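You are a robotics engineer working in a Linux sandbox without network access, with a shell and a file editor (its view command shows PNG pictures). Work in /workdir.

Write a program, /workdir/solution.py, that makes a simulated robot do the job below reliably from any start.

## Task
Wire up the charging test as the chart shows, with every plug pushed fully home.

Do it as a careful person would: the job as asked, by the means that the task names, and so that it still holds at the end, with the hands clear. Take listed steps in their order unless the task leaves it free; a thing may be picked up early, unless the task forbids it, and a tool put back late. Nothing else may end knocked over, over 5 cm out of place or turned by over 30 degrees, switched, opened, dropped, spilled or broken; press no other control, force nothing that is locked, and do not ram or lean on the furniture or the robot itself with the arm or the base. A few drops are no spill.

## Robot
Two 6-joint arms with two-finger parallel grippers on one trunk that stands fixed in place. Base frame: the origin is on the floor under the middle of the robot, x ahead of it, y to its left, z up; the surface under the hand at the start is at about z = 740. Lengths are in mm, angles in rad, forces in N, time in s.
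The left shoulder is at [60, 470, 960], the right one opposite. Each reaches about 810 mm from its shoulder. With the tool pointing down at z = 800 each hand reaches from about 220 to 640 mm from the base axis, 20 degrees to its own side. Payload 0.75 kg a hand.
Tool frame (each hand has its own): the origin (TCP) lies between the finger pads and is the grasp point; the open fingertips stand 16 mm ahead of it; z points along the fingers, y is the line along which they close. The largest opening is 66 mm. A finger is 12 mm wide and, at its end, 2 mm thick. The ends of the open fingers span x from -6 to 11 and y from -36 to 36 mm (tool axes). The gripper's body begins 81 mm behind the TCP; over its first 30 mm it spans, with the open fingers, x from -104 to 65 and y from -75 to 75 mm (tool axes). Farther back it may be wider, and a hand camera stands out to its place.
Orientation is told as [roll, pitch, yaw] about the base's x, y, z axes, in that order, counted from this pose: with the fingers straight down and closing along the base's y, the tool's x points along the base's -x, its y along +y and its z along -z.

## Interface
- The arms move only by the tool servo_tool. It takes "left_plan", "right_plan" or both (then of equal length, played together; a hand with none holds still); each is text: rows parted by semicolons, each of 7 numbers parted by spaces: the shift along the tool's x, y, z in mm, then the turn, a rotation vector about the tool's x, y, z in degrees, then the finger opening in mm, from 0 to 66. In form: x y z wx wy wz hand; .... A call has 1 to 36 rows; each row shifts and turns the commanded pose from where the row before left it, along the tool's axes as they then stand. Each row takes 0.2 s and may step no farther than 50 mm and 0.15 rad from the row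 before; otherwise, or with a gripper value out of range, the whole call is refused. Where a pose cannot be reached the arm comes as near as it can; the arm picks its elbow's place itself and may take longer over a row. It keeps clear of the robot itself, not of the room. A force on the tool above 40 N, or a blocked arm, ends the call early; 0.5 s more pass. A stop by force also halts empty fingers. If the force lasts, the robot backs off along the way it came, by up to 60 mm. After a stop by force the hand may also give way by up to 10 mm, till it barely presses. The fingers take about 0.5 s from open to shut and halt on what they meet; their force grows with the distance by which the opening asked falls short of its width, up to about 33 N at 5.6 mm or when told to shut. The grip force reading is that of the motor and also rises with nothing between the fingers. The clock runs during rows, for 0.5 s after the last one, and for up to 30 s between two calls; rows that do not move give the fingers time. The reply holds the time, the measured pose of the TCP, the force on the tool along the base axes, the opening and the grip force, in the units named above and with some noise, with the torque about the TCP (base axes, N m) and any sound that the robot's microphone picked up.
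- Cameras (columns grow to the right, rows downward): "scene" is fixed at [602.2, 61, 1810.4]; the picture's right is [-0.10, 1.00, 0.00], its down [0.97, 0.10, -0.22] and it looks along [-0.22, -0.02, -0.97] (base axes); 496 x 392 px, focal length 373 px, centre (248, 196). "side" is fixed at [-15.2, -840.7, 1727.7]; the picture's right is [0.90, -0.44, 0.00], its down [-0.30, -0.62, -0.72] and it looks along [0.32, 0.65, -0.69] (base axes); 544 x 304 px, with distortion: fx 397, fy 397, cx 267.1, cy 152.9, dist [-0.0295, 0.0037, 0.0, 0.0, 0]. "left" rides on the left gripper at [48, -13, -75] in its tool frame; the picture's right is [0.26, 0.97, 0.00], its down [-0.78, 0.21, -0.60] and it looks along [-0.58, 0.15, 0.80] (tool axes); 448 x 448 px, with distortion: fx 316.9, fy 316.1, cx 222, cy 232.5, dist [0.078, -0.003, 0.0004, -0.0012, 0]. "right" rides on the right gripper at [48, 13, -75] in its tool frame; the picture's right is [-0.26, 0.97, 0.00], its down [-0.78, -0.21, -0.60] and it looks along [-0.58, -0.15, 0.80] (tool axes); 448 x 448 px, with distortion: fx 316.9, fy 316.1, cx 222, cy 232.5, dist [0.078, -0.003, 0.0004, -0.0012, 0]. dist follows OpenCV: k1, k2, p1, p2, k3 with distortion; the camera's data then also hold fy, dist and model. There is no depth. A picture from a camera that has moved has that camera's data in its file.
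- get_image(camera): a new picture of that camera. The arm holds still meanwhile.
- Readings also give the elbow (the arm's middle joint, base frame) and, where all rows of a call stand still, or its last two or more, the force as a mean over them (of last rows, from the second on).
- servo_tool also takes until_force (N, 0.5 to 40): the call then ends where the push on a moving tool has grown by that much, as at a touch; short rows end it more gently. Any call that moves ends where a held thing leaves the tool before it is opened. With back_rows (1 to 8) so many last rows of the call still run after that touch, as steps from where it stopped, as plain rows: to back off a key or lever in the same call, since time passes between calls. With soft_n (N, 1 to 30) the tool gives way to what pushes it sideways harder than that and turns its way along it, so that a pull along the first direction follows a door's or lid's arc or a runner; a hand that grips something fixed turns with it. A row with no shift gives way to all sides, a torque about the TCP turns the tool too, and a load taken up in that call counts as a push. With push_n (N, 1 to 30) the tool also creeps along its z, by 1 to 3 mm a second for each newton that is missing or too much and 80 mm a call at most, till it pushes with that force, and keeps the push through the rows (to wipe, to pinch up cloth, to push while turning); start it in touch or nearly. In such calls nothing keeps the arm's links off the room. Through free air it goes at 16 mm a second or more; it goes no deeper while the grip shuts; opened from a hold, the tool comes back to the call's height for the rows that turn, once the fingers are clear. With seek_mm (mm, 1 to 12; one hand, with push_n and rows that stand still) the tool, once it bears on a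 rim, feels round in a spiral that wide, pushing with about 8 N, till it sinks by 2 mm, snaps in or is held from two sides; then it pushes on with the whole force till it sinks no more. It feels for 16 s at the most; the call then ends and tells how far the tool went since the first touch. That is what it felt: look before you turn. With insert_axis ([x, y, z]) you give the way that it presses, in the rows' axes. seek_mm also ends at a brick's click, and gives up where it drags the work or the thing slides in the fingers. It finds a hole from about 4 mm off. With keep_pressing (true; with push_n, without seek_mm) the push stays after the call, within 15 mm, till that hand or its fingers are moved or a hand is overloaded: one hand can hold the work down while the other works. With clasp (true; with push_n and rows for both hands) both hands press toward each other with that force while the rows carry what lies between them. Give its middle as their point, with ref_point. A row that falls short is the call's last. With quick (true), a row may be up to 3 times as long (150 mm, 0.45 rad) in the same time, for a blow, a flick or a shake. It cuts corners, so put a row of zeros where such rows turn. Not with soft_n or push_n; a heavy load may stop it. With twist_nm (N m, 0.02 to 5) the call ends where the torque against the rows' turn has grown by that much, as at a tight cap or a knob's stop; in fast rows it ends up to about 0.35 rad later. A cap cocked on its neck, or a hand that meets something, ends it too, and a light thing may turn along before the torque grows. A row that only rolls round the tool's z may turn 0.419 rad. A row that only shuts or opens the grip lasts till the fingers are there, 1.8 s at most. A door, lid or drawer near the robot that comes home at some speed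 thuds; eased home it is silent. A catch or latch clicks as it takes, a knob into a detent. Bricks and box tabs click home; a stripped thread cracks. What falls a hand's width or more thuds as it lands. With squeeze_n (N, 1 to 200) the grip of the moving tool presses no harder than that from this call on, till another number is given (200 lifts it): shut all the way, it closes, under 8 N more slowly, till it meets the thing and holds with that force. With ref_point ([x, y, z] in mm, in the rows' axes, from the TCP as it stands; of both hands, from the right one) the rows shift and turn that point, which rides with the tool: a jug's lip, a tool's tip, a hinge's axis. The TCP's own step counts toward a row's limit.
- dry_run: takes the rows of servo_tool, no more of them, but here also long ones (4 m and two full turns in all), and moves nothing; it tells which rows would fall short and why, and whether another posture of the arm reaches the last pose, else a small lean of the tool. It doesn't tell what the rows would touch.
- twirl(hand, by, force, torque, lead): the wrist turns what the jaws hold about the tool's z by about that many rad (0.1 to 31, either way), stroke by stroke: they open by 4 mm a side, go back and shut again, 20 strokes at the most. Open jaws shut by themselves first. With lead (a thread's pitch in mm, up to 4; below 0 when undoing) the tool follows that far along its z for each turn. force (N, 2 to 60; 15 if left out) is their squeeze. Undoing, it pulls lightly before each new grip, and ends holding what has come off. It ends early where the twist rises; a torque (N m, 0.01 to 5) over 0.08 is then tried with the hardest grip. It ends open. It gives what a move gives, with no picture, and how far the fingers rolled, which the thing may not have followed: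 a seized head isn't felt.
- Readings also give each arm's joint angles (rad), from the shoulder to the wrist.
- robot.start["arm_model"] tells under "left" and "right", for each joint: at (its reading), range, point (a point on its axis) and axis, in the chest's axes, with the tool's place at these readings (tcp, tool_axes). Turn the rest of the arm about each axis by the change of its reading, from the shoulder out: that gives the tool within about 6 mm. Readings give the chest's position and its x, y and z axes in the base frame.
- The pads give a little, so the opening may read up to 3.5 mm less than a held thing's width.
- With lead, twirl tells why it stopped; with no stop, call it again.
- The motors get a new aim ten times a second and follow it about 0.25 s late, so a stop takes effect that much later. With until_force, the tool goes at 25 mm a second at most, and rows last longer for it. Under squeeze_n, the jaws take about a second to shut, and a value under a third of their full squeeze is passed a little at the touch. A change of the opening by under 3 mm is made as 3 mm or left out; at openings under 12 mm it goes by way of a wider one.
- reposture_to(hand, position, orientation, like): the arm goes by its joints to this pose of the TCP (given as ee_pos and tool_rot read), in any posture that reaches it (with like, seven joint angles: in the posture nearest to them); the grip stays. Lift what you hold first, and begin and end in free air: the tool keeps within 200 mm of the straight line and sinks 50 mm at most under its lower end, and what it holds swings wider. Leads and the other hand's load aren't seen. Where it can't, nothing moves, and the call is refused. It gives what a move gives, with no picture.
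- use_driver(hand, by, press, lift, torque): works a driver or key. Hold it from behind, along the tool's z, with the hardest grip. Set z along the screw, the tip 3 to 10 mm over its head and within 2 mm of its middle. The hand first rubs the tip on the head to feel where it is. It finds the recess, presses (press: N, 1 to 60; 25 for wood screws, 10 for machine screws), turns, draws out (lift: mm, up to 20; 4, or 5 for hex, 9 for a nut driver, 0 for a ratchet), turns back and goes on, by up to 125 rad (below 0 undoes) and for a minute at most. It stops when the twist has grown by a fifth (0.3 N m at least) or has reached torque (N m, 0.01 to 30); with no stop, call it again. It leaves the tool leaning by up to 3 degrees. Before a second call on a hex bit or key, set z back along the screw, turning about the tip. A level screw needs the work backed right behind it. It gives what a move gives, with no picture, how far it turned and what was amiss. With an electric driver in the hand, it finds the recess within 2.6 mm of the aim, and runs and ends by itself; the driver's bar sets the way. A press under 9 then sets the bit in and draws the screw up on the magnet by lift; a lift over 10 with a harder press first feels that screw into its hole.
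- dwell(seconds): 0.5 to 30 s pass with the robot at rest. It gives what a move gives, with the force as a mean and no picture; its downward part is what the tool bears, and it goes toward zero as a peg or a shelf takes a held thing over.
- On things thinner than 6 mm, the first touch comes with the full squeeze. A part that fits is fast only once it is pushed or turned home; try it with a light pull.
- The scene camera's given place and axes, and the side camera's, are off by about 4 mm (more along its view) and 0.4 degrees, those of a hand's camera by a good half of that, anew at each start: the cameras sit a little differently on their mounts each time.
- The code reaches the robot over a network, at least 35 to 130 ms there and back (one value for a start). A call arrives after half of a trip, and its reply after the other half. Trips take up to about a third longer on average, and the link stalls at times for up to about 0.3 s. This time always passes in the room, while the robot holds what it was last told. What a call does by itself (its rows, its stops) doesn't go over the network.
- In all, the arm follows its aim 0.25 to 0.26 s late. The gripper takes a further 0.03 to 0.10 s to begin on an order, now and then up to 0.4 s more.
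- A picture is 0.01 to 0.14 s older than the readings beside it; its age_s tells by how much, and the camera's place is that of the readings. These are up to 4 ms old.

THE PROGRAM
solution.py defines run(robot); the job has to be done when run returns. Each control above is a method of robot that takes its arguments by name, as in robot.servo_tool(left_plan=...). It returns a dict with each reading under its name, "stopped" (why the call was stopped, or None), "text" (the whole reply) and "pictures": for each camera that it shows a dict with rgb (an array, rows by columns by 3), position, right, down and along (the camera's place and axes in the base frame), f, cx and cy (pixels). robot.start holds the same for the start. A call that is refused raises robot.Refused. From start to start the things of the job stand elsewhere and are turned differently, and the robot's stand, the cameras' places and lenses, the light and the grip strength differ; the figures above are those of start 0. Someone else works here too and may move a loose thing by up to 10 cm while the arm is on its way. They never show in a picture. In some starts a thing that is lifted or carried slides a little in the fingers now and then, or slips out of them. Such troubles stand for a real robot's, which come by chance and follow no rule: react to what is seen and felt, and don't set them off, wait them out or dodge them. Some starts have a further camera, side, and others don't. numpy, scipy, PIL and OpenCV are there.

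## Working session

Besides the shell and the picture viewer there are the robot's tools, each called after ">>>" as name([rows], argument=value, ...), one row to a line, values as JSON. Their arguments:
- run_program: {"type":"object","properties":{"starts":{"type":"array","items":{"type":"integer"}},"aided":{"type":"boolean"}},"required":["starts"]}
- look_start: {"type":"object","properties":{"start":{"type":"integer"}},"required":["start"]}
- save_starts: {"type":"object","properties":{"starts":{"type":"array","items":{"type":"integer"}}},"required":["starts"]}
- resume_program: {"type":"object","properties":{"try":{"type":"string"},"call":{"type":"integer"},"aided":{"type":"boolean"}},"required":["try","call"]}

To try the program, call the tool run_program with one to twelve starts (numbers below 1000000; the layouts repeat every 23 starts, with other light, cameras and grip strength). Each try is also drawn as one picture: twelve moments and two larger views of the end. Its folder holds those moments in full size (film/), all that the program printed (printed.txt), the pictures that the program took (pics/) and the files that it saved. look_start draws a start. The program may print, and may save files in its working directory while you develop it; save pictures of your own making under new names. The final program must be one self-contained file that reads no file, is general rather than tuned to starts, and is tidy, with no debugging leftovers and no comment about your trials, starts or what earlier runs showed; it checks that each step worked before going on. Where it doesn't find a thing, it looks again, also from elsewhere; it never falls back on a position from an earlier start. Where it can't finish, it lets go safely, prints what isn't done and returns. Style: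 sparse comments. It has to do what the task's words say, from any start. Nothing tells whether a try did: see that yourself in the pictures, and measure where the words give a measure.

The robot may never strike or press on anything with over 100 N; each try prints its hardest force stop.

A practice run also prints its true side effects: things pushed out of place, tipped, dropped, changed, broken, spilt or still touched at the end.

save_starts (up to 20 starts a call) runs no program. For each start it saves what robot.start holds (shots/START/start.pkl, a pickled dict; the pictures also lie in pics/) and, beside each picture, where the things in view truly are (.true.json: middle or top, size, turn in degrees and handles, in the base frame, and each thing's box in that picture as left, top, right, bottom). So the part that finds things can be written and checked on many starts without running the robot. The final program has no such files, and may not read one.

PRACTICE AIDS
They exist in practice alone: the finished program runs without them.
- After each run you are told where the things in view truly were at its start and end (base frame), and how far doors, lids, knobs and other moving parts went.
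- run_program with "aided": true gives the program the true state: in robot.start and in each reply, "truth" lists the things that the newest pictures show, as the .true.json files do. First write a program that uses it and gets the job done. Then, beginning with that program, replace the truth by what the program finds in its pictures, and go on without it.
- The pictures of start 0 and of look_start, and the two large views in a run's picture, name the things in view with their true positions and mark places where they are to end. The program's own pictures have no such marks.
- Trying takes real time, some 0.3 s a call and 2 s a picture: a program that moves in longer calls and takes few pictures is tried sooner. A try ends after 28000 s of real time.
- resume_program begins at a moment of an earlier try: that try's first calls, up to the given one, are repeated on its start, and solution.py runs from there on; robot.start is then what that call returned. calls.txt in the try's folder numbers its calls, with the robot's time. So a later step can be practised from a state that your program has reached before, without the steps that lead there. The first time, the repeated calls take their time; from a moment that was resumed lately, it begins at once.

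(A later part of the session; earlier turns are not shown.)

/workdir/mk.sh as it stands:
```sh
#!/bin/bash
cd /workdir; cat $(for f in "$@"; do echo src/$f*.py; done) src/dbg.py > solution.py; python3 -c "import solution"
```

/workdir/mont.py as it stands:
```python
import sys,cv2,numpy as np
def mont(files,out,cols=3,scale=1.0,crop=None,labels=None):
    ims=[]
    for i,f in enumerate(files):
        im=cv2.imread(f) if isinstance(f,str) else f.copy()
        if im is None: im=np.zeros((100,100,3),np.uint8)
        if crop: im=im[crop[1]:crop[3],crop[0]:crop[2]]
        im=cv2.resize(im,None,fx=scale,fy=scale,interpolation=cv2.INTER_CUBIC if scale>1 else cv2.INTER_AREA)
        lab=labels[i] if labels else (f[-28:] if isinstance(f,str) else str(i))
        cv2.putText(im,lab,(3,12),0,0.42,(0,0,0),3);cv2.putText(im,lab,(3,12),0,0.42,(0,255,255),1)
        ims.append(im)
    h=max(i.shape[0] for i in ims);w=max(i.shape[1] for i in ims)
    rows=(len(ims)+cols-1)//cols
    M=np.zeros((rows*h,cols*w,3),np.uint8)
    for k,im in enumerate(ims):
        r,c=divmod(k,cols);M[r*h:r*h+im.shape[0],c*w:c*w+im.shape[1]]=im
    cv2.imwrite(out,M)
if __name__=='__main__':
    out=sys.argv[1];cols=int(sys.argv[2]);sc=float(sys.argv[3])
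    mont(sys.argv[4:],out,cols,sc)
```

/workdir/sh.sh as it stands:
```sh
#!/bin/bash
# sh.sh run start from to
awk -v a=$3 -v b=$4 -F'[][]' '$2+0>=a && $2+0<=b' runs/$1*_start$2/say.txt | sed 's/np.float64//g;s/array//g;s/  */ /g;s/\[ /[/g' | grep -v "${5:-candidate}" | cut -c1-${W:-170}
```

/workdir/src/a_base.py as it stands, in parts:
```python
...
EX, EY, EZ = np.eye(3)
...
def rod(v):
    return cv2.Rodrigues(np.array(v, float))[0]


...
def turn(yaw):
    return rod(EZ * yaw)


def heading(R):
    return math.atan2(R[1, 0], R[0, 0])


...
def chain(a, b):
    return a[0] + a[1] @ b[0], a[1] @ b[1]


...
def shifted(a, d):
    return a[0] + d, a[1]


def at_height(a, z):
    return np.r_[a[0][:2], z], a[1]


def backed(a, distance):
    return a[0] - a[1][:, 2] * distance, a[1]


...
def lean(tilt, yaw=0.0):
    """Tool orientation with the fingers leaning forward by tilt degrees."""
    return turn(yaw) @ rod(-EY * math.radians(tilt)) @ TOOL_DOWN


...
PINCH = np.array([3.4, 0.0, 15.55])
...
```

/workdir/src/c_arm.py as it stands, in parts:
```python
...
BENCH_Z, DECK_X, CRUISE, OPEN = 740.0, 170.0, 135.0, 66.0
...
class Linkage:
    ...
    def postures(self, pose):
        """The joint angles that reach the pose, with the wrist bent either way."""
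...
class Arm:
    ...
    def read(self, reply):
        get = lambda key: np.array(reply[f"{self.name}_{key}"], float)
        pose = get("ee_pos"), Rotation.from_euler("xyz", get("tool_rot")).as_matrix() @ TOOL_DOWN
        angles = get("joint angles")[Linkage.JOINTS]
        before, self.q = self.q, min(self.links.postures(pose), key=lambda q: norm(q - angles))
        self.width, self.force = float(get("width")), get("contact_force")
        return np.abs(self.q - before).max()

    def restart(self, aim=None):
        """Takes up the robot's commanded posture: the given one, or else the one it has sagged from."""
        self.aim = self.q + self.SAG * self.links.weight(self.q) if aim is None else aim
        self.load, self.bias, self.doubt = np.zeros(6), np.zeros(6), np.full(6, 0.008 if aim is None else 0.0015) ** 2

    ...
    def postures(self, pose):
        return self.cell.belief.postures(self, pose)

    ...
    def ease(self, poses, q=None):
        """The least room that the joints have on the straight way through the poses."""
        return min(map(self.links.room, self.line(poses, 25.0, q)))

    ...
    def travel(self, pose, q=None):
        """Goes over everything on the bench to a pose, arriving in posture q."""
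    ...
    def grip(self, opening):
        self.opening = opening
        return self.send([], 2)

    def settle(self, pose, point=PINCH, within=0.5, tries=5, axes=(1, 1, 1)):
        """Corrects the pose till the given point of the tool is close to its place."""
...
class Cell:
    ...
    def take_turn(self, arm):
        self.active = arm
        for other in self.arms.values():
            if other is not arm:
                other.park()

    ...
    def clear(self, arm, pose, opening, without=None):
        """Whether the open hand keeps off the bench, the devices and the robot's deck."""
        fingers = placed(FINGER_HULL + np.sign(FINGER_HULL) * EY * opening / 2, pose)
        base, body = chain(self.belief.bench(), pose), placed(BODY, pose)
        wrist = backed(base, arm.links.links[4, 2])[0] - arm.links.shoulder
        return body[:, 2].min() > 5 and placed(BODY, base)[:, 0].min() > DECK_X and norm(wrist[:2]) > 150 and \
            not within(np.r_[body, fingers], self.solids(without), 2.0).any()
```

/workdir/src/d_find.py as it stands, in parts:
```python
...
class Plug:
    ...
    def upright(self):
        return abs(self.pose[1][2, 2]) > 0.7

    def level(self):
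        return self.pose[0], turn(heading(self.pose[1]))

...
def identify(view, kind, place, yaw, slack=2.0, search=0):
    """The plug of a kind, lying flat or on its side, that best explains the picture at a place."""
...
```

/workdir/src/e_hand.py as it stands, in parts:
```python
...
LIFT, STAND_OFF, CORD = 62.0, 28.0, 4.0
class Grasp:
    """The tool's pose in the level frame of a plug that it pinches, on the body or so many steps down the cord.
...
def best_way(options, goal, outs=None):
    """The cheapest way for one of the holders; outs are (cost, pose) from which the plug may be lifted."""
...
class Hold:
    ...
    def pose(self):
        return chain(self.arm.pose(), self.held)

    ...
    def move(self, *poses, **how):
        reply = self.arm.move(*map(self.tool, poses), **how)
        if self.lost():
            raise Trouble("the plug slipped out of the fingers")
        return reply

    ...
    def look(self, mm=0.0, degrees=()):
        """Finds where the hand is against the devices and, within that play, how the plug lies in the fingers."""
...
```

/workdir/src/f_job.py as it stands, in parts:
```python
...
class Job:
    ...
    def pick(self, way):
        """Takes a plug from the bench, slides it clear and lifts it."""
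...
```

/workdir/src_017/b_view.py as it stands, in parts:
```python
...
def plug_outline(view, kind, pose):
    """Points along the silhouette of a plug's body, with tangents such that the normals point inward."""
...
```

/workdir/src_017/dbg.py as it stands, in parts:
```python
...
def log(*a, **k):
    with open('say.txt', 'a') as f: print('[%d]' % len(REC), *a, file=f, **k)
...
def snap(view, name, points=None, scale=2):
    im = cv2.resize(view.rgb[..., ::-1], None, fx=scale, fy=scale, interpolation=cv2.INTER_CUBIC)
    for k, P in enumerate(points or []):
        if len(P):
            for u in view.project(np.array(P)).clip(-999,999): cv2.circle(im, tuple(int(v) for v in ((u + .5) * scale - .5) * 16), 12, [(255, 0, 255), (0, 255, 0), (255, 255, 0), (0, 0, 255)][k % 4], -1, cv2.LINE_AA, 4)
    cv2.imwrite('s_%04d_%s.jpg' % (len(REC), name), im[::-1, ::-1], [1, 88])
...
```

```bash
cd /workdir; cat pv.py; python3 pv.py 018:3:590:1000:survey
```

```text
from tools import *
import sys
def files(run,s,a,b,kinds=None):
    f=sorted(glob.glob(f'/workdir/runs/{run}*_start{s}/s_*.jpg'))
    return [x for x in f if a<=int(x.split('s_')[-1][:4])<=b and (not kinds or any(k in x for k in kinds))]
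def tile(f,w=400,h=330):
    im=cv2.imread(f)
    if 'survey' not in f: im=im[120:880,:]
    k=min(w/im.shape[1],h/im.shape[0]);return cv2.resize(im,None,fx=k,fy=k,interpolation=cv2.INTER_AREA)
def view(fs,cols=4,w=400,h=330): mont([tile(f,w,h) for f in fs],'v/a.jpg',cols,labels=[f.split('_start')[-1] for f in fs])
if __name__=='__main__':
    a=sys.argv[1:];fs=[]
    for spec in a:
        p=spec.split(':');fs+=files(p[0],p[1],int(p[2]),int(p[3]),p[4].split(',') if len(p)>4 else ['above','_at','hand','after'])
    view(fs,*((2,780,290) if 'survey' in fs[0] else (5,310,270) if len(fs)>12 else ()))
```

```bash
cd /workdir; python3 pv.py 018:3:590:1000:survey; cp v/a.jpg v/a1.jpg; python3 pv.py 018:3:613:1030:above,_at
```

```text
(no output)
```

View /workdir/v/a1.jpg

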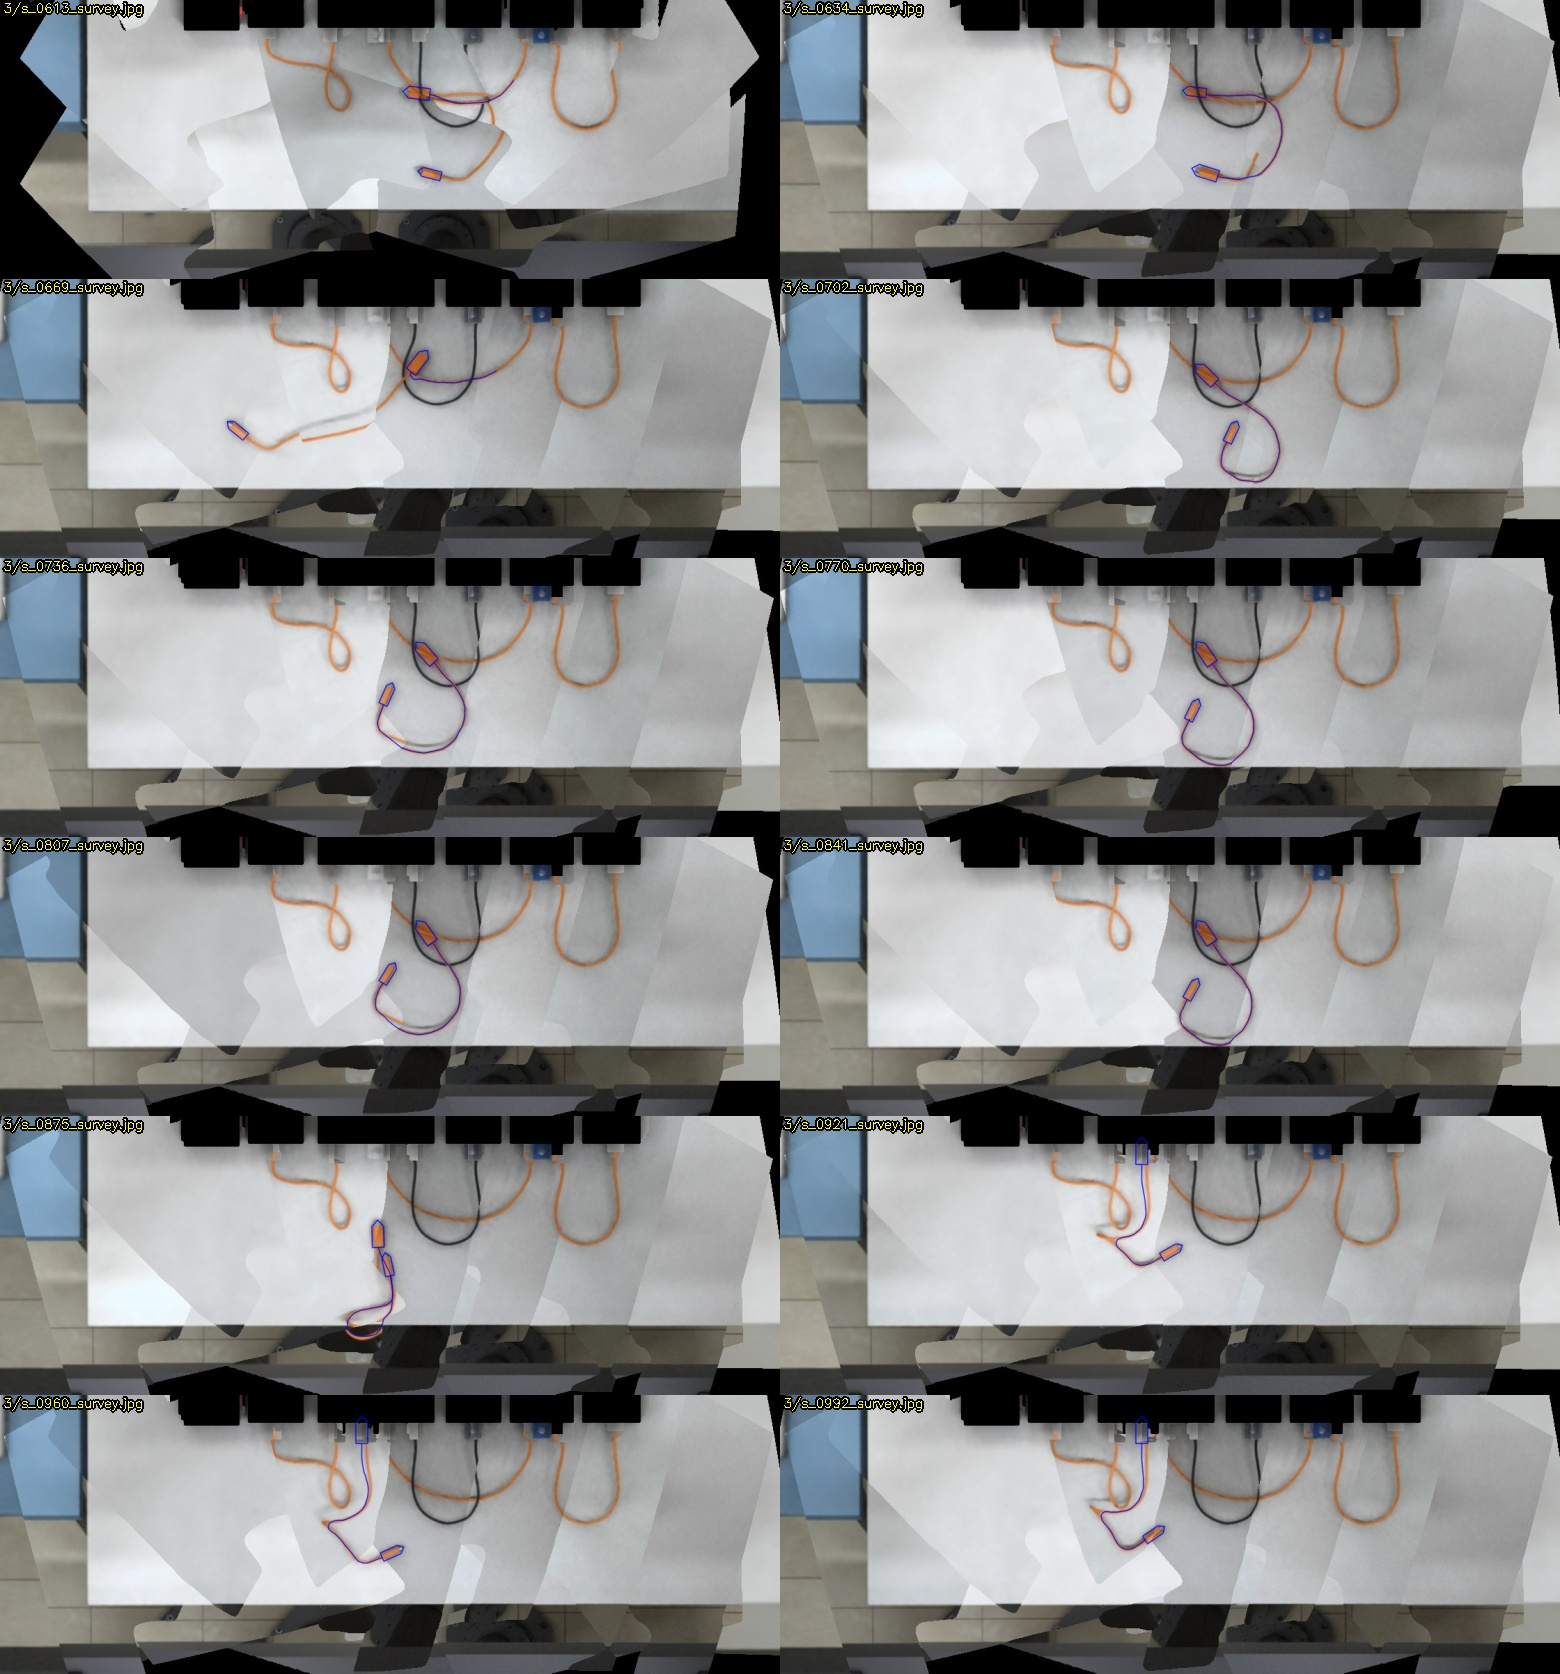

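View /workdir/v/a.jpg

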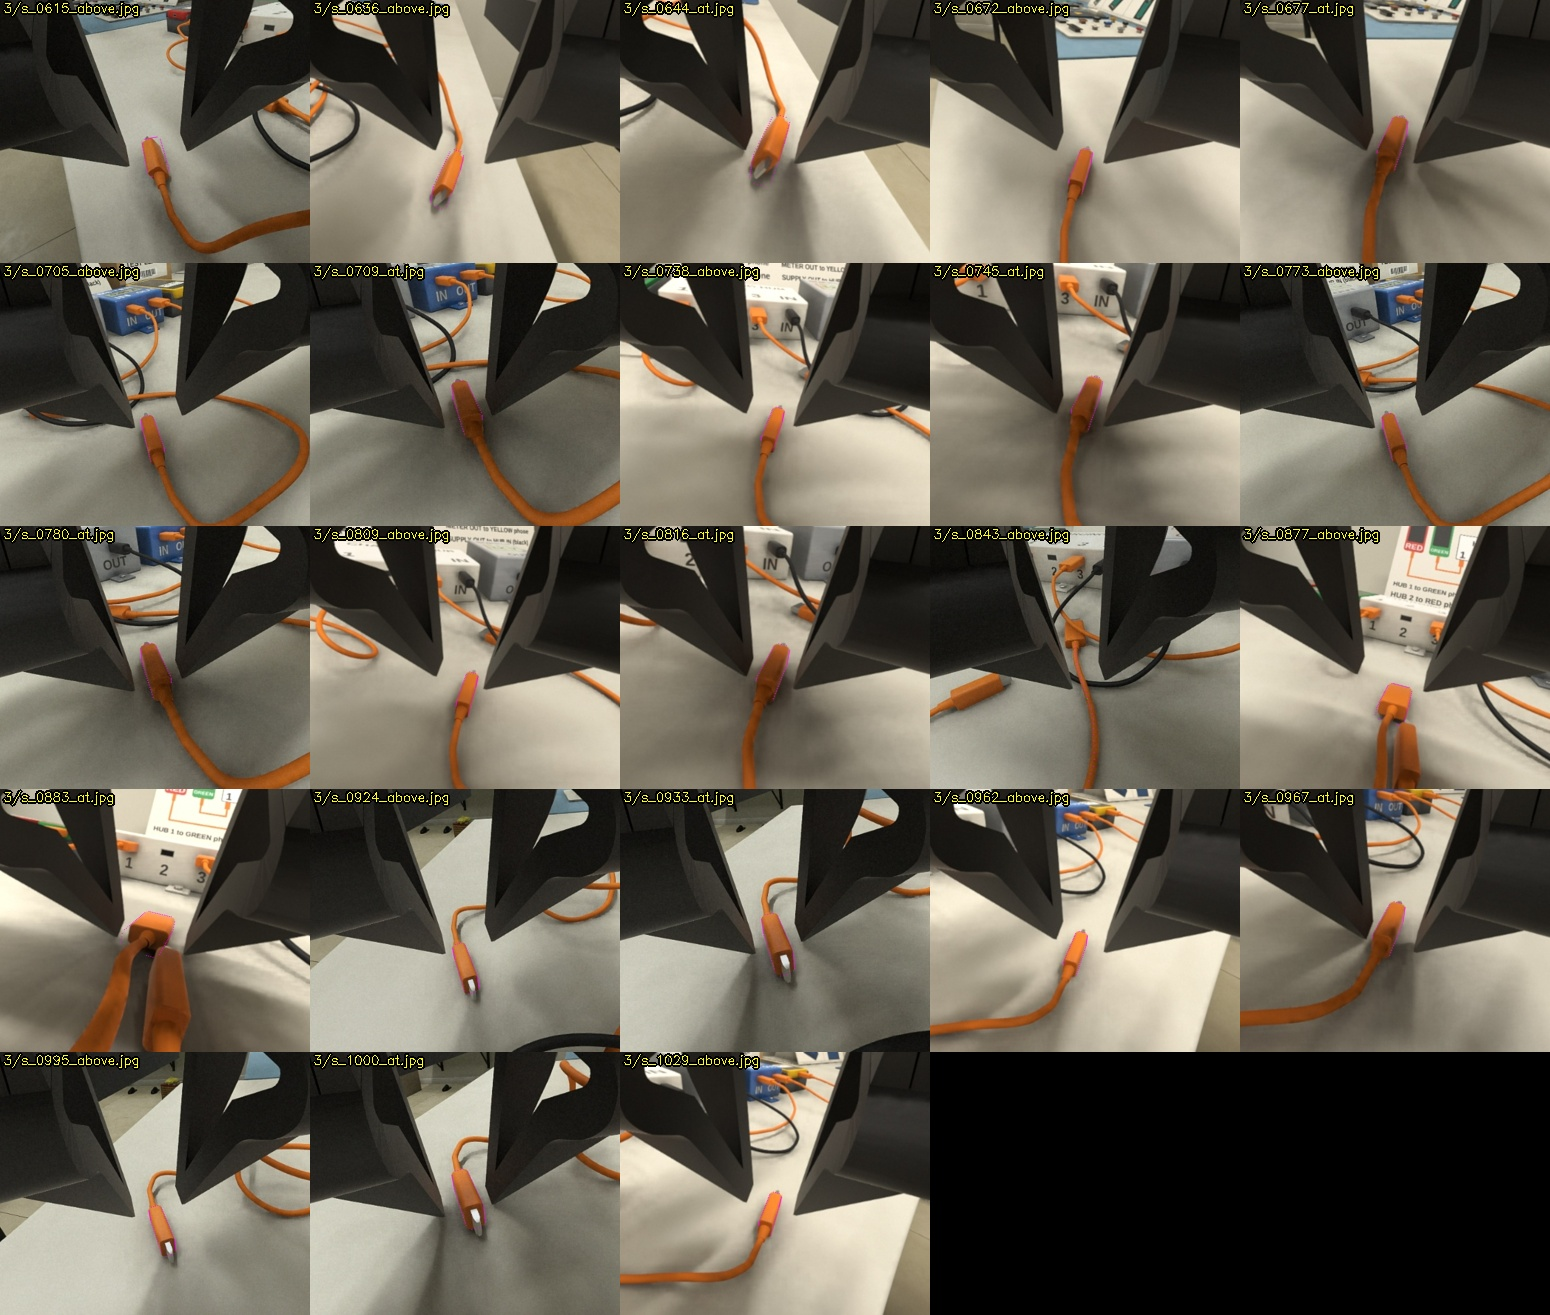

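```bash
cd /workdir; W=200 ./sh.sh 018 11 0 730 "candidate\|gap\|touch\|press\|lined\|hand\|width\|at miss\|absorb\|stations\|lead (\|above" | cut -c1-190; python3 pv.py 018:11:0:800:survey; for s in 3 10 11 8; do ls -l --time-style=full-iso runs/018_start$s/s_* | awk '{print $7}' | sed -n '1p;$p'; done
```

```text
[0] mounts [0.9861111111111112, 0.9583333333333334] row 0.9305890798568726 [496. -44. 740. 0.]
[10] calibrated left 3 [491.94 -47.31 739.9 0. -0.13 -0.23 0. -0.15 -0.12 0. 0.36 -0.18 -0. ] [0.18 -0.17 0.25 -0.92 -1.53 1.51]
[20] calibrated right 3 [489.96 -47.9 739.71 -0. -0.12 -0.25 0. -0.13 -0.15 0. 0.02 -0.07 0. ] [-0.72 0.12 -0.03 1.57 -0.51 -1.65]
[37] plan [((3.9), [(50, 'HUB 3'), (-131, 'HUB IN'), (-278, 'METER OUT'), (176, 'HUB 1'), (230, 'HUB 2')]), ((3.9), [(-131, 'HUB IN'), (-278, 'METER OUT'), (50, 'HUB 3'), (176, 'HUB 1'), (23
[37] evict HUB IN [-72. -131.97 5.34] 5.6 (([-180. , -30. , 5.34]), (0.0))
[37] STAGE HUB IN [-180. -30. 5.34] 0.0
[37] pick right round [-72. -131.97 5.34] -15 (40, 0, -2, 7, 0) mess 0.0 cost 0.0 out [0. 0. 0.] [1.04 0.35 1.92 -0.95 0.9 1.94]
[70] plan [((2.8), [(50, 'HUB 3'), (-31, 'HUB IN'), (-278, 'METER OUT'), (176, 'HUB 1'), (230, 'HUB 2')]), ((2.9), [(-278, 'METER OUT'), (50, 'HUB 3'), (-31, 'HUB IN'), (176, 'HUB 1'), (230,
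[70] options [('HUB 3', True, (1.6), (0.6)), ('METER IN', True, (2.5), (1.4))]
[70] ===== HUB 3 [-21. 0.05 36. ] 0.0
[70] pick right wide [-168.4 50.34 4.3 ] 35 (40, 0, -2, 7, 0) mess 0.0 cost 0.6 out [0. 0. 0.] [1.26 0.38 1.87 -0.99 0.5 1.46]
[94] tap aim [0. 0. 0.]
[104] tap aim [4.36 -0.41 -0.97]
[107] REPLY None ['heard: snap']
[111] SEATED HUB 3
[118] options [('METER IN', True, (1.1), (1.1))]
[118] ===== METER IN [-19.5 -197.8 36. ] 0.0
[118] pick right narrow [-81.88 -40.84 3.86] 33 (40, 0, -2, 7, 0) mess 0.0 cost 1.1 out [0. 0. 0.] [0.96 0.28 2.04 -1.04 0.29 1.32]
[140] tap aim [0. 0. 0.]
[146] REPLY None ['heard: snap']
[150] SEATED METER IN
[167] plan [((2.4), [(-88, 'HUB IN'), (-278, 'METER OUT'), (176, 'HUB 1'), (230, 'HUB 2')]), ((2.5), [(-278, 'METER OUT'), (-88, 'HUB IN'), (176, 'HUB 1'), (230, 'HUB 2')])]
[167] options [('HUB IN', True, (7.5), (7.2)), ('SUPPLY OUT', True, (4.7), (0.1))]
[167] ===== SUPPLY OUT [-21. -119.85 36. ] 0.0
[167] pick right round [-122.87 -203.32 5.43] -12 (40, 0, -2, 7, 0) mess 0.1 cost 0.1 out [0. 0. 0.] [1.06 0.11 2.3 2.08 -0.78 -1.06]
[187] tap aim [0. 0. 0.]
[190] REPLY None ['heard: snap']
[194] SEATED SUPPLY OUT
[200] options [('HUB IN', True, (11.1), (11.1))]
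[200] ===== HUB IN [-21. -39.9 36. ] 0.0
[200] pick right round [-92.07 -67.98 5.36] -9 (15, 0, 4, 7, 0) mess 3.5 cost 11.1 out [-74.12 11.49 2. ] [0.93 0.47 1.57 -0.31 1. 1.24]
[209] REPLY None ['heard: pop']
[209] TROUBLE another plug was pulled out
[233] REVISIT HUB 3
[236] TROUBLE the plug is not in HUB 3
[253] REVISIT METER IN
[256] REPRESS METER IN 0
[272] options [('HUB 3', True, (2.5), (2.5))]
[272] ===== HUB 3 [-21. 0.05 36. ] 0.0
[272] pick right wide [-163.64 13.61 4.21] 77 (24, 0, 4, 7, 0) mess 0.2 cost 2.5 out [0. 0. 0.] [0.97 0.37 1.76 0.23 0.64 -0.54]
[289] tap aim [0. 0. 0.]
[292] REPLY None ['heard: snap']
[296] SEATED HUB 3
[313] options [('HUB IN', True, (8.2), (5.2))]
[313] ===== HUB IN [-21. -39.9 36. ] 0.0
[313] pick right round [-57.53 -42.67 5.39] -27 (15, 0, 4, 7, 0) mess 0.3 cost 5.2 out [0. 0. 0.] [0.92 0.65 1.24 -0.3 1.22 1.49]
[323] wide 0.95 [0.55 -0.84 2.06 4.11 8.83 1.1 ]
[331] tap aim [0. 0. 0.]
[335] REPLY None ['heard: snap']
[339] SEATED HUB IN
[356] plan [((2.2), [(-278, 'METER OUT'), (176, 'HUB 1'), (231, 'HUB 2')]), ((4.2), [(176, 'HUB 1'), (-278, 'METER OUT'), (231, 'HUB 2')])]
[356] options [('METER OUT', True, (0.0), (0.0)), ('YELLOW phone', True, (1.2), (0.9))]
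[356] ===== METER OUT [-21. -237.85 36. ] 0.0
[356] pick right wide [-129.21 -278.57 4.25] -23 (40, 0, -2, 7, 0) mess 0.0 cost 0.0 out [0. 0. 0.] [0.96 0.01 2.44 2.08 -0.81 -0.98]
[374] tap aim [0. 0. 0.]
[378] REPLY None ['heard: snap']
[382] SEATED METER OUT
[390] options [('YELLOW phone', True, (0.3), (0.3))]
[390] ===== YELLOW phone [-19.5 -318.1 35.8] 0.0018030278111306022
[390] pick right narrow [-161.43 -373.54 3.83] -63 (40, 0, -2, 7, 0) mess 0.0 cost 0.3 out [0. 0. 0.] [0.8 0.07 2.37 -0.78 1.11 2.41]
[406] tap aim [0. 0. 0.]
[409] REPLY None ['heard: snap']
[413] SEATED YELLOW phone
[430] plan [((2.0), [(176, 'HUB 1'), (231, 'HUB 2')]), ((2.4), [(231, 'HUB 1'), (176, 'HUB 2')])]
[430] evict RED phone [-29.07 146.09 3.85] 7.8 (([-180. , 0. , 3.85]), (0.7378543283646296))
[430] STAGE RED phone [-180. 0. 3.85] 0.0
[430] pick left narrow [-29.07 146.09 3.85] 34 (40, 0, -2, 7, 0) mess 0.0 cost 0.7 out [0. 0. 0.] [1.04 0.78 1.15 -0.7 1.37 1.83]
[462] plan [((0.3), [(176, 'HUB 1'), (209, 'HUB 2')]), ((1.8), [(209, 'HUB 1'), (176, 'HUB 2')])]
[462] options [('HUB 1', True, (3.8), (0.5)), ('GREEN phone', True, (2.3), (0.2))]
[462] ===== GREEN phone [-19.47 163.09 35.8 ] -0.00039352488146192897
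[462] pick left narrow [-80.96 74.25 3.84] 5 (40, 0, -2, 7, 0) mess 0.0 cost 0.2 out [0. 0. 0.] [1.18 0.65 1.39 -0.78 1.06 1.65]
[484] tap aim [0. 0. 0.]
[493] tap aim [-0.62 -0.05 0.16]
[502] tap aim [-0.45 -0.04 -0.88]
[510] tap aim [-0.51 -0.04 1.13]
[518] tap aim [-0.33 1.17 0.09]
[521] REPLY None ['heard: snap']
[525] SEATED GREEN phone
[532] options [('HUB 1', True, (31.9), (31.9)), ('HUB 1', False, (20.5), (15.1))]
[532] STAGE HUB 1 [-80. 270. 4.49] 0.0
[532] pick left wide [-94.23 181.27 4.49] -11 (40, 0, 0, 5.5, 33) mess 2.5 cost 15.1 out [0. 0. 0.] [1.15 0.88 0.95 -0.31 1.96 2.62]
[558] TROUBLE the cord from GREEN phone cannot be followed
[575] TROUBLE the cord from GREEN phone cannot be followed
[594] TROUBLE the cord from GREEN phone cannot be followed
[611] plan [((3.0), [(223, 'HUB 2')])]
[611] options [('HUB 2', True, (32.5), (31.7)), ('RED phone', True, (6.6), (1.3))]
[611] ===== RED phone [-19.47 255.28 35.8 ] -0.0007072222774591366
[611] pick left narrow [-177.19 80.7 3.95] -50 (24, 0, -2, 7, 0) mess 0.0 cost 1.3 out [0. 0. 0.] [1.08 0.34 1.82 -0.14 0.6 0.3 ]
[631] tap aim [0. 0. 0.]
[640] tap aim [0.12 0.01 -0.05]
[649] tap aim [0.22 0.02 -1.1 ]
[659] tap aim [0.27 0.02 0.88]
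[662] REPLY None ['heard: snap']
[666] SEATED RED phone
[672] TROUBLE the cord from RED phone cannot be followed
[689] options [('HUB 2', False, (10.7), (4.6))]
[689] STAGE HUB 2 [-120. 300. 9.97] 0.0
[689] pick left wide [-125.01 262.85 8.47] 151 (10, 1, -2, 7, 0) mess 0.0 cost 4.6 out [0. 0. 0.] [0.71 0.19 1.99 -0.03 0.81 0.21]
[703] TROUBLE the fingers did not shut on the plug alone
[722] TROUBLE the cord from RED phone cannot be followed
01:11:52.792076882
02:12:44.075653088
01:11:54.161460450
01:28:30.637736697
01:11:45.419292321
01:27:40.120293636
01:11:46.969700014
01:23:23.650056743
```

View /workdir/v/a.jpg

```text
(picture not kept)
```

```bash
cd /workdir; ls exp runs; head -c 1500 q8.py; echo; head -5 runs/018_start3/calls.txt; sed -n '700,704p;919,923p' runs/018_start3/calls.txt | cut -c1-200; python3 q8.py 018_start3:709:720 | cut -c1-200; cat tools.py
```

```text
exp:
x1.py
x2.py
x3.py
x4.py
y1.py
y2.py

runs:
003_start0
004_start0
004_start2
004_start7
005_start0
006_start0
007_start0
008_start0
009_start0
010_start0
011_start0
012_start0
013_start0
013_start10
013_start16
013_start19
013_start3
013_start5
014_start0
015_start0
015_start2
015_start7
016_start0
016_start7
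017_start1
017_start10
017_start13
017_start3
017_start9
018_start10
018_start11
018_start3
018_start8
from rep import *
import sys
quiet()
for spec in sys.argv[1:]:
    run,a,b=spec.split(':');R=Rep(run);print(spec)
    for i in range(int(a),int(b)+1):
        r=R.L[i]
        if r['pictures']: print(i,'pic');continue
        R.at(i);h=[k[:-5] for k in r['args'] if k.endswith('_plan')] or [r['args']['hand']];arm=R.cell.arms[h[0]]
        aim,q,lead=r['aim'][h[0]];p=arm.pose();pa=R.B.tool(arm,aim)
        print(i,r['tool'][:5],r['args'].get(h[0]+'_plan','').count(';')+1,'pinch',S.placed(S.PINCH,p).round(1),'aim-q',((aim-q)*1000).round(0),'q',q.round(2),'F',arm.force.round(0),'w',arm.width,r['stopped'] and 'STOP')

1 4.8 s servo_tool
2 7.0 s servo_tool
3 7.1 s get_image
4 9.4 s reposture_to
5 10.4 s servo_tool
700 1163.6 s get_image
701 1167.1 s servo_tool
702 1167.2 s get_image
703 1183.0 s reposture_to
704 1184.4 s servo_tool
919 1578.6 s get_image
920 1582.1 s servo_tool
921 1582.2 s get_image
922 1593.7 s reposture_to
923 1594.9 s servo_tool
018_start3:709:720
709 pic
710 servo 2 pinch [-183.8  -87.5    5.6] aim-q [ 5. -8.  2. -6.  5.  7.] q [ 1.2   0.69  1.66  2.58 -0.9  -1.14] F [ 0. -1.  3.] w 7.1 None
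711 servo 6 pinch [-184.1  -87.3   62.5] aim-q [  6. -29. -16.  -5.   1.  -1.] q [ 1.2   0.57  1.65  2.63 -1.01 -1.22] F [ 1.  2. -4.] w 7.1 None
712 servo 9 pinch [-163.2    1.4   13.4] aim-q [  1.  -9. -16. -12.   4.   9.] q [ 1.28  0.74  1.67  1.95 -0.63 -0.18] F [-2. -5.  3.] w 7.1 None
713 servo 2 pinch [-162.3    3.4    9.1] aim-q [ -8.  -7. -15.  -3.  -0.  -4.] q [ 1.28  0.75  1.67  1.93 -0.62 -0.15] F [-2. -5.  2.] w 7.1 None
714 servo 2 pinch [-161.9    4.6    9.8] aim-q [ -8.  -8. -12.  -2.  -2.  -5.] q [ 1.28  0.75  1.66  1.93 -0.61 -0.15] F [0. 0. 0.] w 18.9 None
715 servo 4 pinch [-182.    -2.    38.8] aim-q [  7. -33.   6.  -1.  -2.  -0.] q [ 1.32  0.66  1.73  1.97 -0.65 -0.17] F [ 3.  6. -4.] w 19.2 None
716 servo 3 pinch [-181.6   -1.7  124.1] aim-q [  5. -28. -18.  -2.  -3.  -3.] q [ 1.31  0.47  1.71  2.18 -0.75 -0.44] F [ 0. -1. -4.] w 66.0 None
717 repos 1 pinch [-163.6  -44.9  249.6] aim-q [  265.  -248.   982.  2268. -2630.    90.] q [ 1.05  0.69  0.71 -0.09  1.88 -0.53] F [-5. -7. -4.] w 66.0 None
718 servo 2 pinch [-158.4  -44.6  263.9] aim-q [ -3. -37.  -6.  -2.   0.   0.] q [ 1.05  0.68  0.68 -0.09  1.89 -0.55] F [4. 9. 2.] w 66.0 None
719 pic
720 servo 6 pinch [ -98.7 -131.1  260.6] aim-q [  0.  -3. -12.  -4.   7.  -2.] q [ 0.91  0.67  0.75 -0.26  1.99 -0.73] F [1. 0. 1.] w 66.0 None
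import pickle,json,glob,os,numpy as np,cv2
from scipy.spatial.transform import Rotation as Rot
from mont import mont
def start(s): return pickle.load(open(f'shots/{s}/start.pkl','rb'))
def truth(s): return json.load(open(f'shots/{s}/pics/000_scene.true.json'))['things']
def rowoff(s):
    # offset of the row against start 0
    L=[(0,0),(0,0),(-50,-50),(-50,0),(0,-50),(-50,50),(-50,0),(0,50),(-50,100),(0,0),(0,-100),(-50,-50),(-50,-50),(-100,-50),(-50,50),(0,0),(-50,0),(-50,-50),(0,-100),(0,-100),(0,-50),(-50,100),(0,0)]
    return np.array([*L[s%23],0.])
def camRt(p):
    R=np.array([p['right'],p['down'],p['along']],float); u,_,v=np.linalg.svd(R); return u@v,np.array(p['position'],float)
def proj(p,X,Rt=None):
    R,t=Rt or camRt(p); Y=(np.asarray(X,float)-t)@R.T
    x=Y[...,0]/Y[...,2];y=Y[...,1]/Y[...,2]
    d=p.get('dist',np.zeros(5)); r2=x*x+y*y; k=1+d[0]*r2+d[1]*r2*r2
    xd=x*k+2*d[2]*x*y+d[3]*(r2+2*x*x); yd=y*k+d[2]*(r2+2*y*y)+2*d[3]*x*y
    return np.stack([p['f']*xd+p['cx'],p.get('fy',p['f'])*yd+p['cy']],-1)
def rect(p,o,u,v,nu,nv,Rt=None):
    g=np.mgrid[0:nv,0:nu]; X=np.array(o,float)+g[1][...,None]*np.array(u,float)+g[0][...,None]*np.array(v,float)
    m=proj(p,X,Rt).astype(np.float32)
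    return cv2.remap(np.ascontiguousarray(p['rgb'][...,::-1]),m[...,0],m[...,1],cv2.INTER_CUBIC)
def log(run): 
    d=sorted(glob.glob(f'runs/{run}*'))[0]
    return pickle.load(open(d+'/log.pkl','rb'))
```

```bash
cd /workdir; cat > src/x_res.py <<'EOF'


def restore(robot, name, call):
    import pickle
    L = pickle.load(open('/workdir/runs/%s/log.pkl' % name, 'rb'))
    now, robot.start = robot.start, L[0]
    job = Job(robot)
    cell, j = job.cell, call
    while L[j].get('doubt') is None: j -= 1
    cell.belief.x, cell.belief.doubt, cell.seated = L[call]['x'].copy(), L[j]['doubt'].copy(), set(L[call]['seated'])
    job.tried = set(cell.seated)
    j = call
    while 'left_ee_pos' not in L[j]: j -= 1
    for h, arm in cell.arms.items():
        arm.read(L[j]); arm.mount = L[call]['mount'][h]; arm.restart(L[call]['aim'][h][0].copy()); arm.opening = min(arm.width, OPEN)
    return job
EOF
cat > src/y1.py <<'EOF'


def sight(job, arm, plug, tag):
    view = job.cell.look(arm)
    seen = identify(view, plug.kind, plug.pose[0], heading(plug.pose[1]), 4, 25)
    log(tag, 'upright', seen.upright(), '%.2f' % seen.score, seen.pose[0], round(math.degrees(heading(seen.pose[1]))))
    snap(view, 'after', [plug_outline(view, plug.kind, seen.pose)[0]])
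    return seen


def run(robot):
    job = restore(robot, '018_start3', 702)
    cell = job.cell
    plug = Plug('narrow', (np.array([-182.7, -88.3, 6.4]), turn(math.radians(-25)) @ rod(EX * math.pi / 2)))
    arm = cell.arms['right']
    for roll, z in ((0.6, 1.5), (-0.6, 1.5), (0.8, 0), (-0.8, 0)):
        way = best_way([(arm, Grasp(plug, t, roll=roll)) for t in (10, 24, 0)], plug.level())
        log('ROLL', roll, way and way.grasp.how)
        if not way: continue
        hold = job.pick(way)
        hold.move(at_height(way.goal, LIFT), shifted(way.goal, EZ * 8), step=25)
        snap(cell.look(arm), 'hand')
        hold.move(shifted(way.goal, EZ * z), step=3)
        snap(cell.look(arm), 'hand')
        arm.grip(hold.width + 11)
        snap(cell.look(arm), 'hand')
        arm.move(backed(arm.pose(), 36), step=12, rest=1)
        plug = sight(job, arm, plug, 'result')
        if plug.upright(): break
EOF
./mk.sh a_ b_ c_ d_ e_ f_ x_res y1
```

```text
(no output)
```

>>> resume_program(try="018_start3", call=702)

```text
start 3: the program ran to its end; ended at 1212 s after 39 calls; force stops 0; side effects: none; picture: runs/019_start3/film.png
truly, at the start (base frame, mm): charging lead middle [246.0, 237.0, 742.0]; wide plug middle [347.0, 255.0, 744.0], turned -111.0 degrees; narrow plug middle [311.0, 157.0, 744.0], turned -111.0 degrees; charging lead middle [334.0, -14.0, 742.0]; wide plug middle [375.0, 76.0, 744.0], turned -61.0 degrees; narrow plug middle [442.0, -11.0, 744.0], turned -58.0 degrees; charging lead middle [334.0, -8.0, 744.0]; wide plug middle [433.0, 34.0, 744.0], turned -97.0 degrees; narrow plug middle [411.0, -70.0, 744.0], turned -93.0 degrees; charging lead middle [315.0, -340.0, 742.0]; wide plug middle [407.0,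 -294.0, 744.0], turned -95.0 degrees; narrow plug middle [399.0, -398.0, 744.0], turned -95.0 degrees; power lead middle [265.0, -169.0, 742.0]; round plug middle [364.0, -137.0, 745.0], turned -102.0 degrees; round plug middle [342.0, -239.0, 745.0], turned -102.0 degrees; cased phone middle [561.0, -318.0, 776.0], turned -90.0 degrees
truly, at the end (base frame, mm): charging lead middle [411.0, 96.0, 762.0]; wide plug middle [476.0, 80.0, 776.0], turned -90.0 degrees; narrow plug middle [477.0, 163.0, 776.0], turned -90.0 degrees; charging lead middle [403.0, -100.0, 760.0]; wide plug middle [476.0, 0.0, 776.0], turned -90.0 degrees; narrow plug middle [477.0, -198.0, 776.0], turned -91.0 degrees; charging lead middle [293.0, -117.0, 747.0]; wide plug middle [390.0, -51.0, 744.0], turned 138.0 degrees; narrow plug middle [308.0, -85.0, 746.0], turned 72.0 degrees; charging lead middle [389.0, -279.0, 763.0]; wide plug middle [477.0, -238.0, 776.0], turned -90.0 degrees; narrow plug middle [477.0, -318.0, 776.0], turned -90.0 degrees; power lead middle [389.0, -83.0, 758.0]; round plug middle [477.0, -40.0, 776.0], turned -90.0 degrees; round plug middle [477.0, -120.0, 776.0], turned -90.0 degrees; cased phone middle [561.0, 163.0, 776.0], turned -90.0 degrees
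```

```bash
cd /workdir; cat runs/019_start3/say.txt | cut -c1-200; python3 pv.py 019:3:0:100
```

```text
[0] ROLL 0.6 (10, 0, -2.0, 7.0, 0)
[0] pick right narrow [-182.7  -88.3    6.4] -25 (10, 0, -2.0, 7.0, 0) mess 0.0 cost 5.6 out [0. 0. 0.] [ 1.1   0.44  1.6   2.93 -1.11 -1.52]
[3] absorb right n 557 blur 1.4 share 0.57
[3]   above 0.90 False [ 0.31  0.15  0.46  1.49 -0.89 -0.41]
[7]   at miss 1.9 share 0.87 [-0.07  0.5   0.52  0.18 -0.13  0.32] [ 1.64  0.34  0.82 -0.04 -0.09 -0.09] [-3.3 -4.9  1.8]
[8]   width 7.1 8.0
[11] absorb right n 159 blur 1.5 share 0.36
[13] absorb right n 115 blur 1.4 share 0.42
[17] result upright False 0.89 [-181.19  -83.51    6.88] -26
[17] ROLL -0.6 (24, 0, -2.0, 7.0, 0)
[17] pick right narrow [-181.19  -83.51    6.88] -26 (24, 0, -2.0, 7.0, 0) mess 0.0 cost 4.1 out [0. 0. 0.] [ 1.23  0.48  1.58 -0.47  1.17  1.88]
[21] absorb right n 411 blur 1.1 share 0.54
[21]   above 0.88 False [ 0.2  -0.11 -0.02  4.09 -1.98  1.38]
[29]   at miss 1.6 share 0.98 [ 0.03  0.36  0.57  0.21 -0.11 -0.15] [-0.1  -1.45 -0.38 -0.43  0.26 -0.05] [-0.2 -0.9  2.5]
[30]   width 7.4 8.0
[39] absorb right n 217 blur 0.9 share 0.52
[39] result upright True 0.88 [-177.13  -87.85    5.46] -19
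```

View /workdir/v/a.jpg

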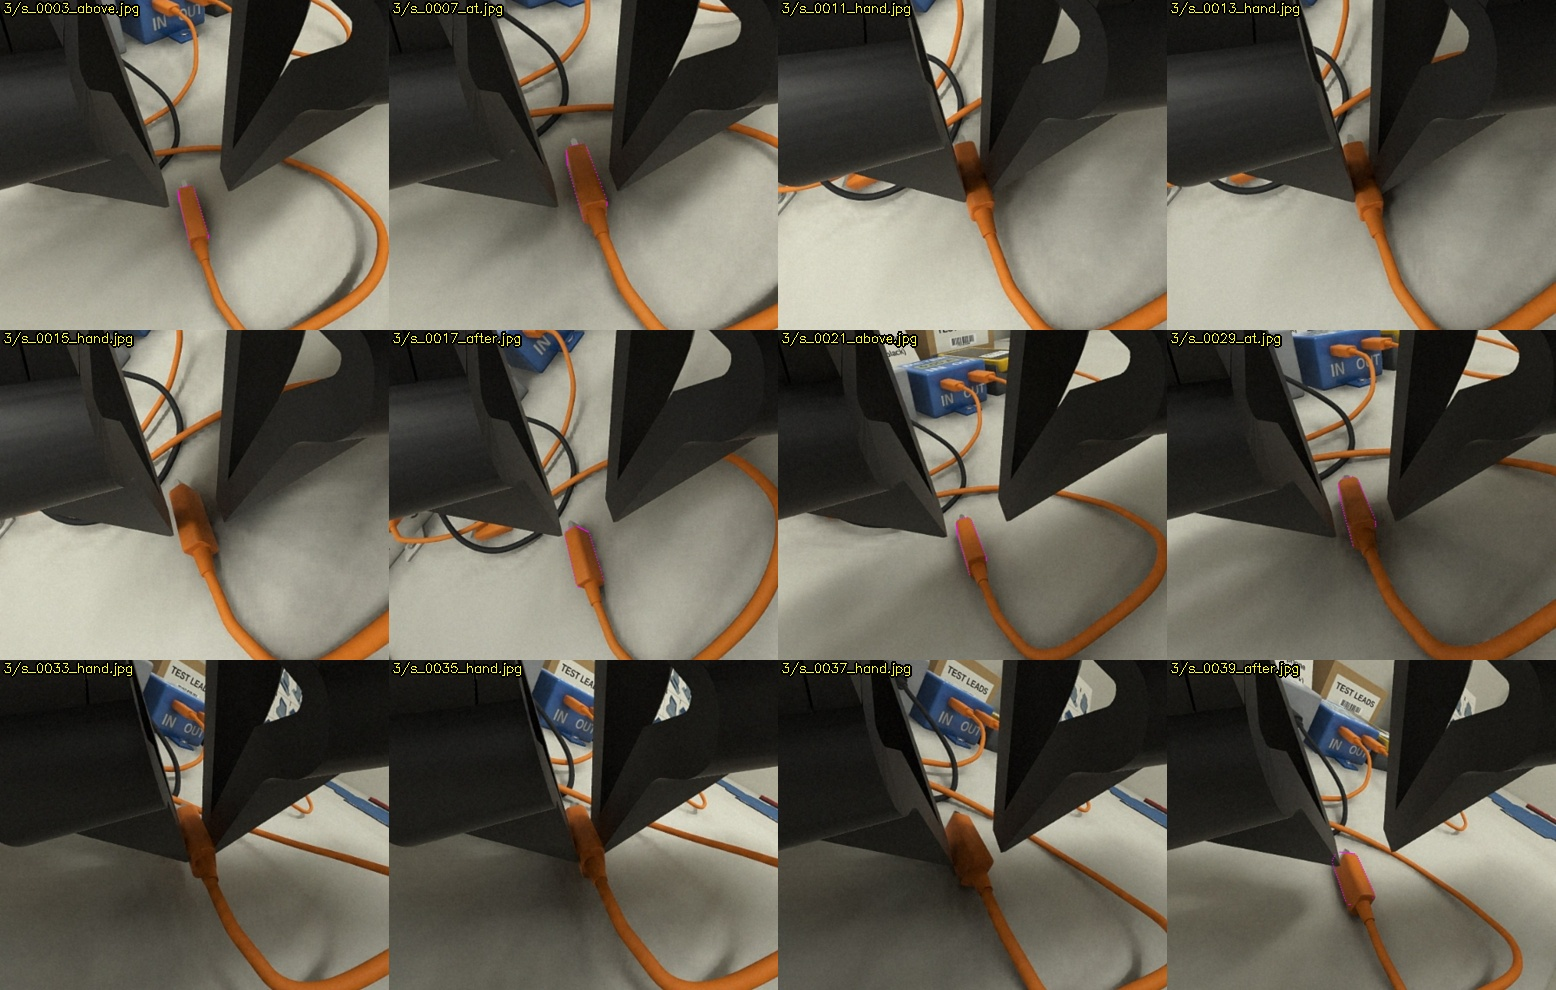

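```bash
cd /workdir; cat > src/y1.py <<'EOF'


def sight(job, arm, plug, tag):
    g = Grasp(plug, 24)
    arm.opening = 40
    arm.move(backed(g.tool(), 50), rest=1)
    view = job.cell.look(arm)
    seen = identify(view, plug.kind, plug.pose[0], heading(plug.pose[1]), 6, 35)
    log(tag, 'upright', seen.upright(), '%.2f' % seen.score, seen.pose[0], round(math.degrees(heading(seen.pose[1]))))
    snap(view, 'after', [plug_outline(view, plug.kind, seen.pose)[0]])
    return seen


def run(robot):
    job = restore(robot, '018_start3', 702)
    cell = job.cell
    plug = Plug('narrow', (np.array([-182.7, -88.3, 6.4]), turn(math.radians(-25)) @ rod(EX * math.pi / 2)))
    arm = cell.arms['right']
    cell.take_turn(arm)
    pose = backed(Grasp(plug, 0).tool(), 60)
    arm.travel(pose, arm.postures(pose)[0])
    plug = sight(job, arm, plug, 'start')
    for sign in (1, -1):
        def tool(roll, dz=0):
            R = rod(EX * roll) @ lean(0)
            return chain(plug.level(), (np.array([-plug.half[0] - 6, 0, dz]) + R[:, 2] * 2.5 - R @ PINCH, R))
        a, b = -0.65 * sign, 0.8 * sign
        log('ease', arm.ease([tool(a), tool(b)]), cell.clear(arm, tool(a), 16), cell.clear(arm, tool(b), 16))
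        arm.opening = 16
        arm.move(backed(tool(a), 30))
        arm.settle(backed(tool(a), 12), within=1.2, tries=3)
        arm.move(tool(a), step=2)
        arm.settle(tool(a), within=1, tries=2)
        snap(cell.look(arm), 'at')
        arm.grip(0)
        log('width', arm.width)
        arm.move(tool(a, 15), tool(b, 15), rest=1)
        snap(cell.look(arm), 'hand')
        arm.move(tool(b, 4), tool(b, -0.5), step=3, rest=1)
        snap(cell.look(arm), 'hand')
        arm.grip(16)
        snap(cell.look(arm), 'hand')
        arm.move(backed(arm.pose(), 36), step=12, rest=1)
        plug = sight(job, arm, plug, 'result')
        if plug.upright(): break
EOF
./mk.sh a_ b_ c_ d_ e_ f_ x_res y1
```

```text
(no output)
```

>>> resume_program(try="018_start3", call=702)

```text
start 3: the program ran to its end; ended at 1202 s after 21 calls; force stops 0; side effects: none; picture: runs/020_start3/film.png
truly, at the start (base frame, mm): charging lead middle [246.0, 237.0, 742.0]; wide plug middle [347.0, 255.0, 744.0], turned -111.0 degrees; narrow plug middle [311.0, 157.0, 744.0], turned -111.0 degrees; charging lead middle [334.0, -14.0, 742.0]; wide plug middle [375.0, 76.0, 744.0], turned -61.0 degrees; narrow plug middle [442.0, -11.0, 744.0], turned -58.0 degrees; charging lead middle [334.0, -8.0, 744.0]; wide plug middle [433.0, 34.0, 744.0], turned -97.0 degrees; narrow plug middle [411.0, -70.0, 744.0], turned -93.0 degrees; charging lead middle [315.0, -340.0, 742.0]; wide plug middle [407.0, -294.0, 744.0], turned -95.0 degrees; narrow plug middle [399.0, -398.0, 744.0], turned -95.0 degrees; power lead middle [265.0, -169.0, 742.0]; round plug middle [364.0, -137.0, 745.0], turned -102.0 degrees; round plug middle [342.0, -239.0, 745.0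], turned -102.0 degrees; cased phone middle [561.0, -318.0, 776.0], turned -90.0 degrees
truly, at the end (base frame, mm): charging lead middle [411.0, 96.0, 762.0]; wide plug middle [476.0, 80.0, 776.0], turned -90.0 degrees; narrow plug middle [477.0, 163.0, 776.0], turned -90.0 degrees; charging lead middle [403.0, -100.0, 760.0]; wide plug middle [476.0, 0.0, 776.0], turned -90.0 degrees; narrow plug middle [477.0, -198.0, 776.0], turned -91.0 degrees; charging lead middle [284.0, -195.0, 749.0]; wide plug middle [364.0, -97.0, 745.0], turned 143.0 degrees; narrow plug middle [290.0, -232.0, 750.0], turned -123.0 degrees; charging lead middle [389.0, -279.0, 763.0]; wide plug middle [477.0, -238.0, 776.0], turned -90.0 degrees; narrow plug middle [477.0, -318.0, 776.0], turned -90.0 degrees; power lead middle [389.0, -90.0, 758.0]; round plug middle [477.0, -40.0, 776.0], turned -90.0 degrees; round plug middle [477.0, -120.0, 776.0], turned -90.0 degrees; cased phone middle [561.0, 163.0, 776.0], turned -90.0 degrees
```

```bash
cd /workdir; cat runs/020_start3/say.txt | cut -c1-200; python3 pv.py 020:3:0:100
```

```text
[3] absorb right n 573 blur 1.1 share 0.59
[3] start upright False 0.90 [-182.32  -88.27    6.83] -25
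[3] ease 0.03525071677048012 True True
[11] absorb right n 126 blur 1.5 share 0.61
[12] width 1.2
[14] absorb right n 126 blur 1.5 share 0.05
[16] absorb right n 31 blur 1.6 share 0.10
[21] result upright True 0.03 [-178.49  -84.27    8.34] -20
```

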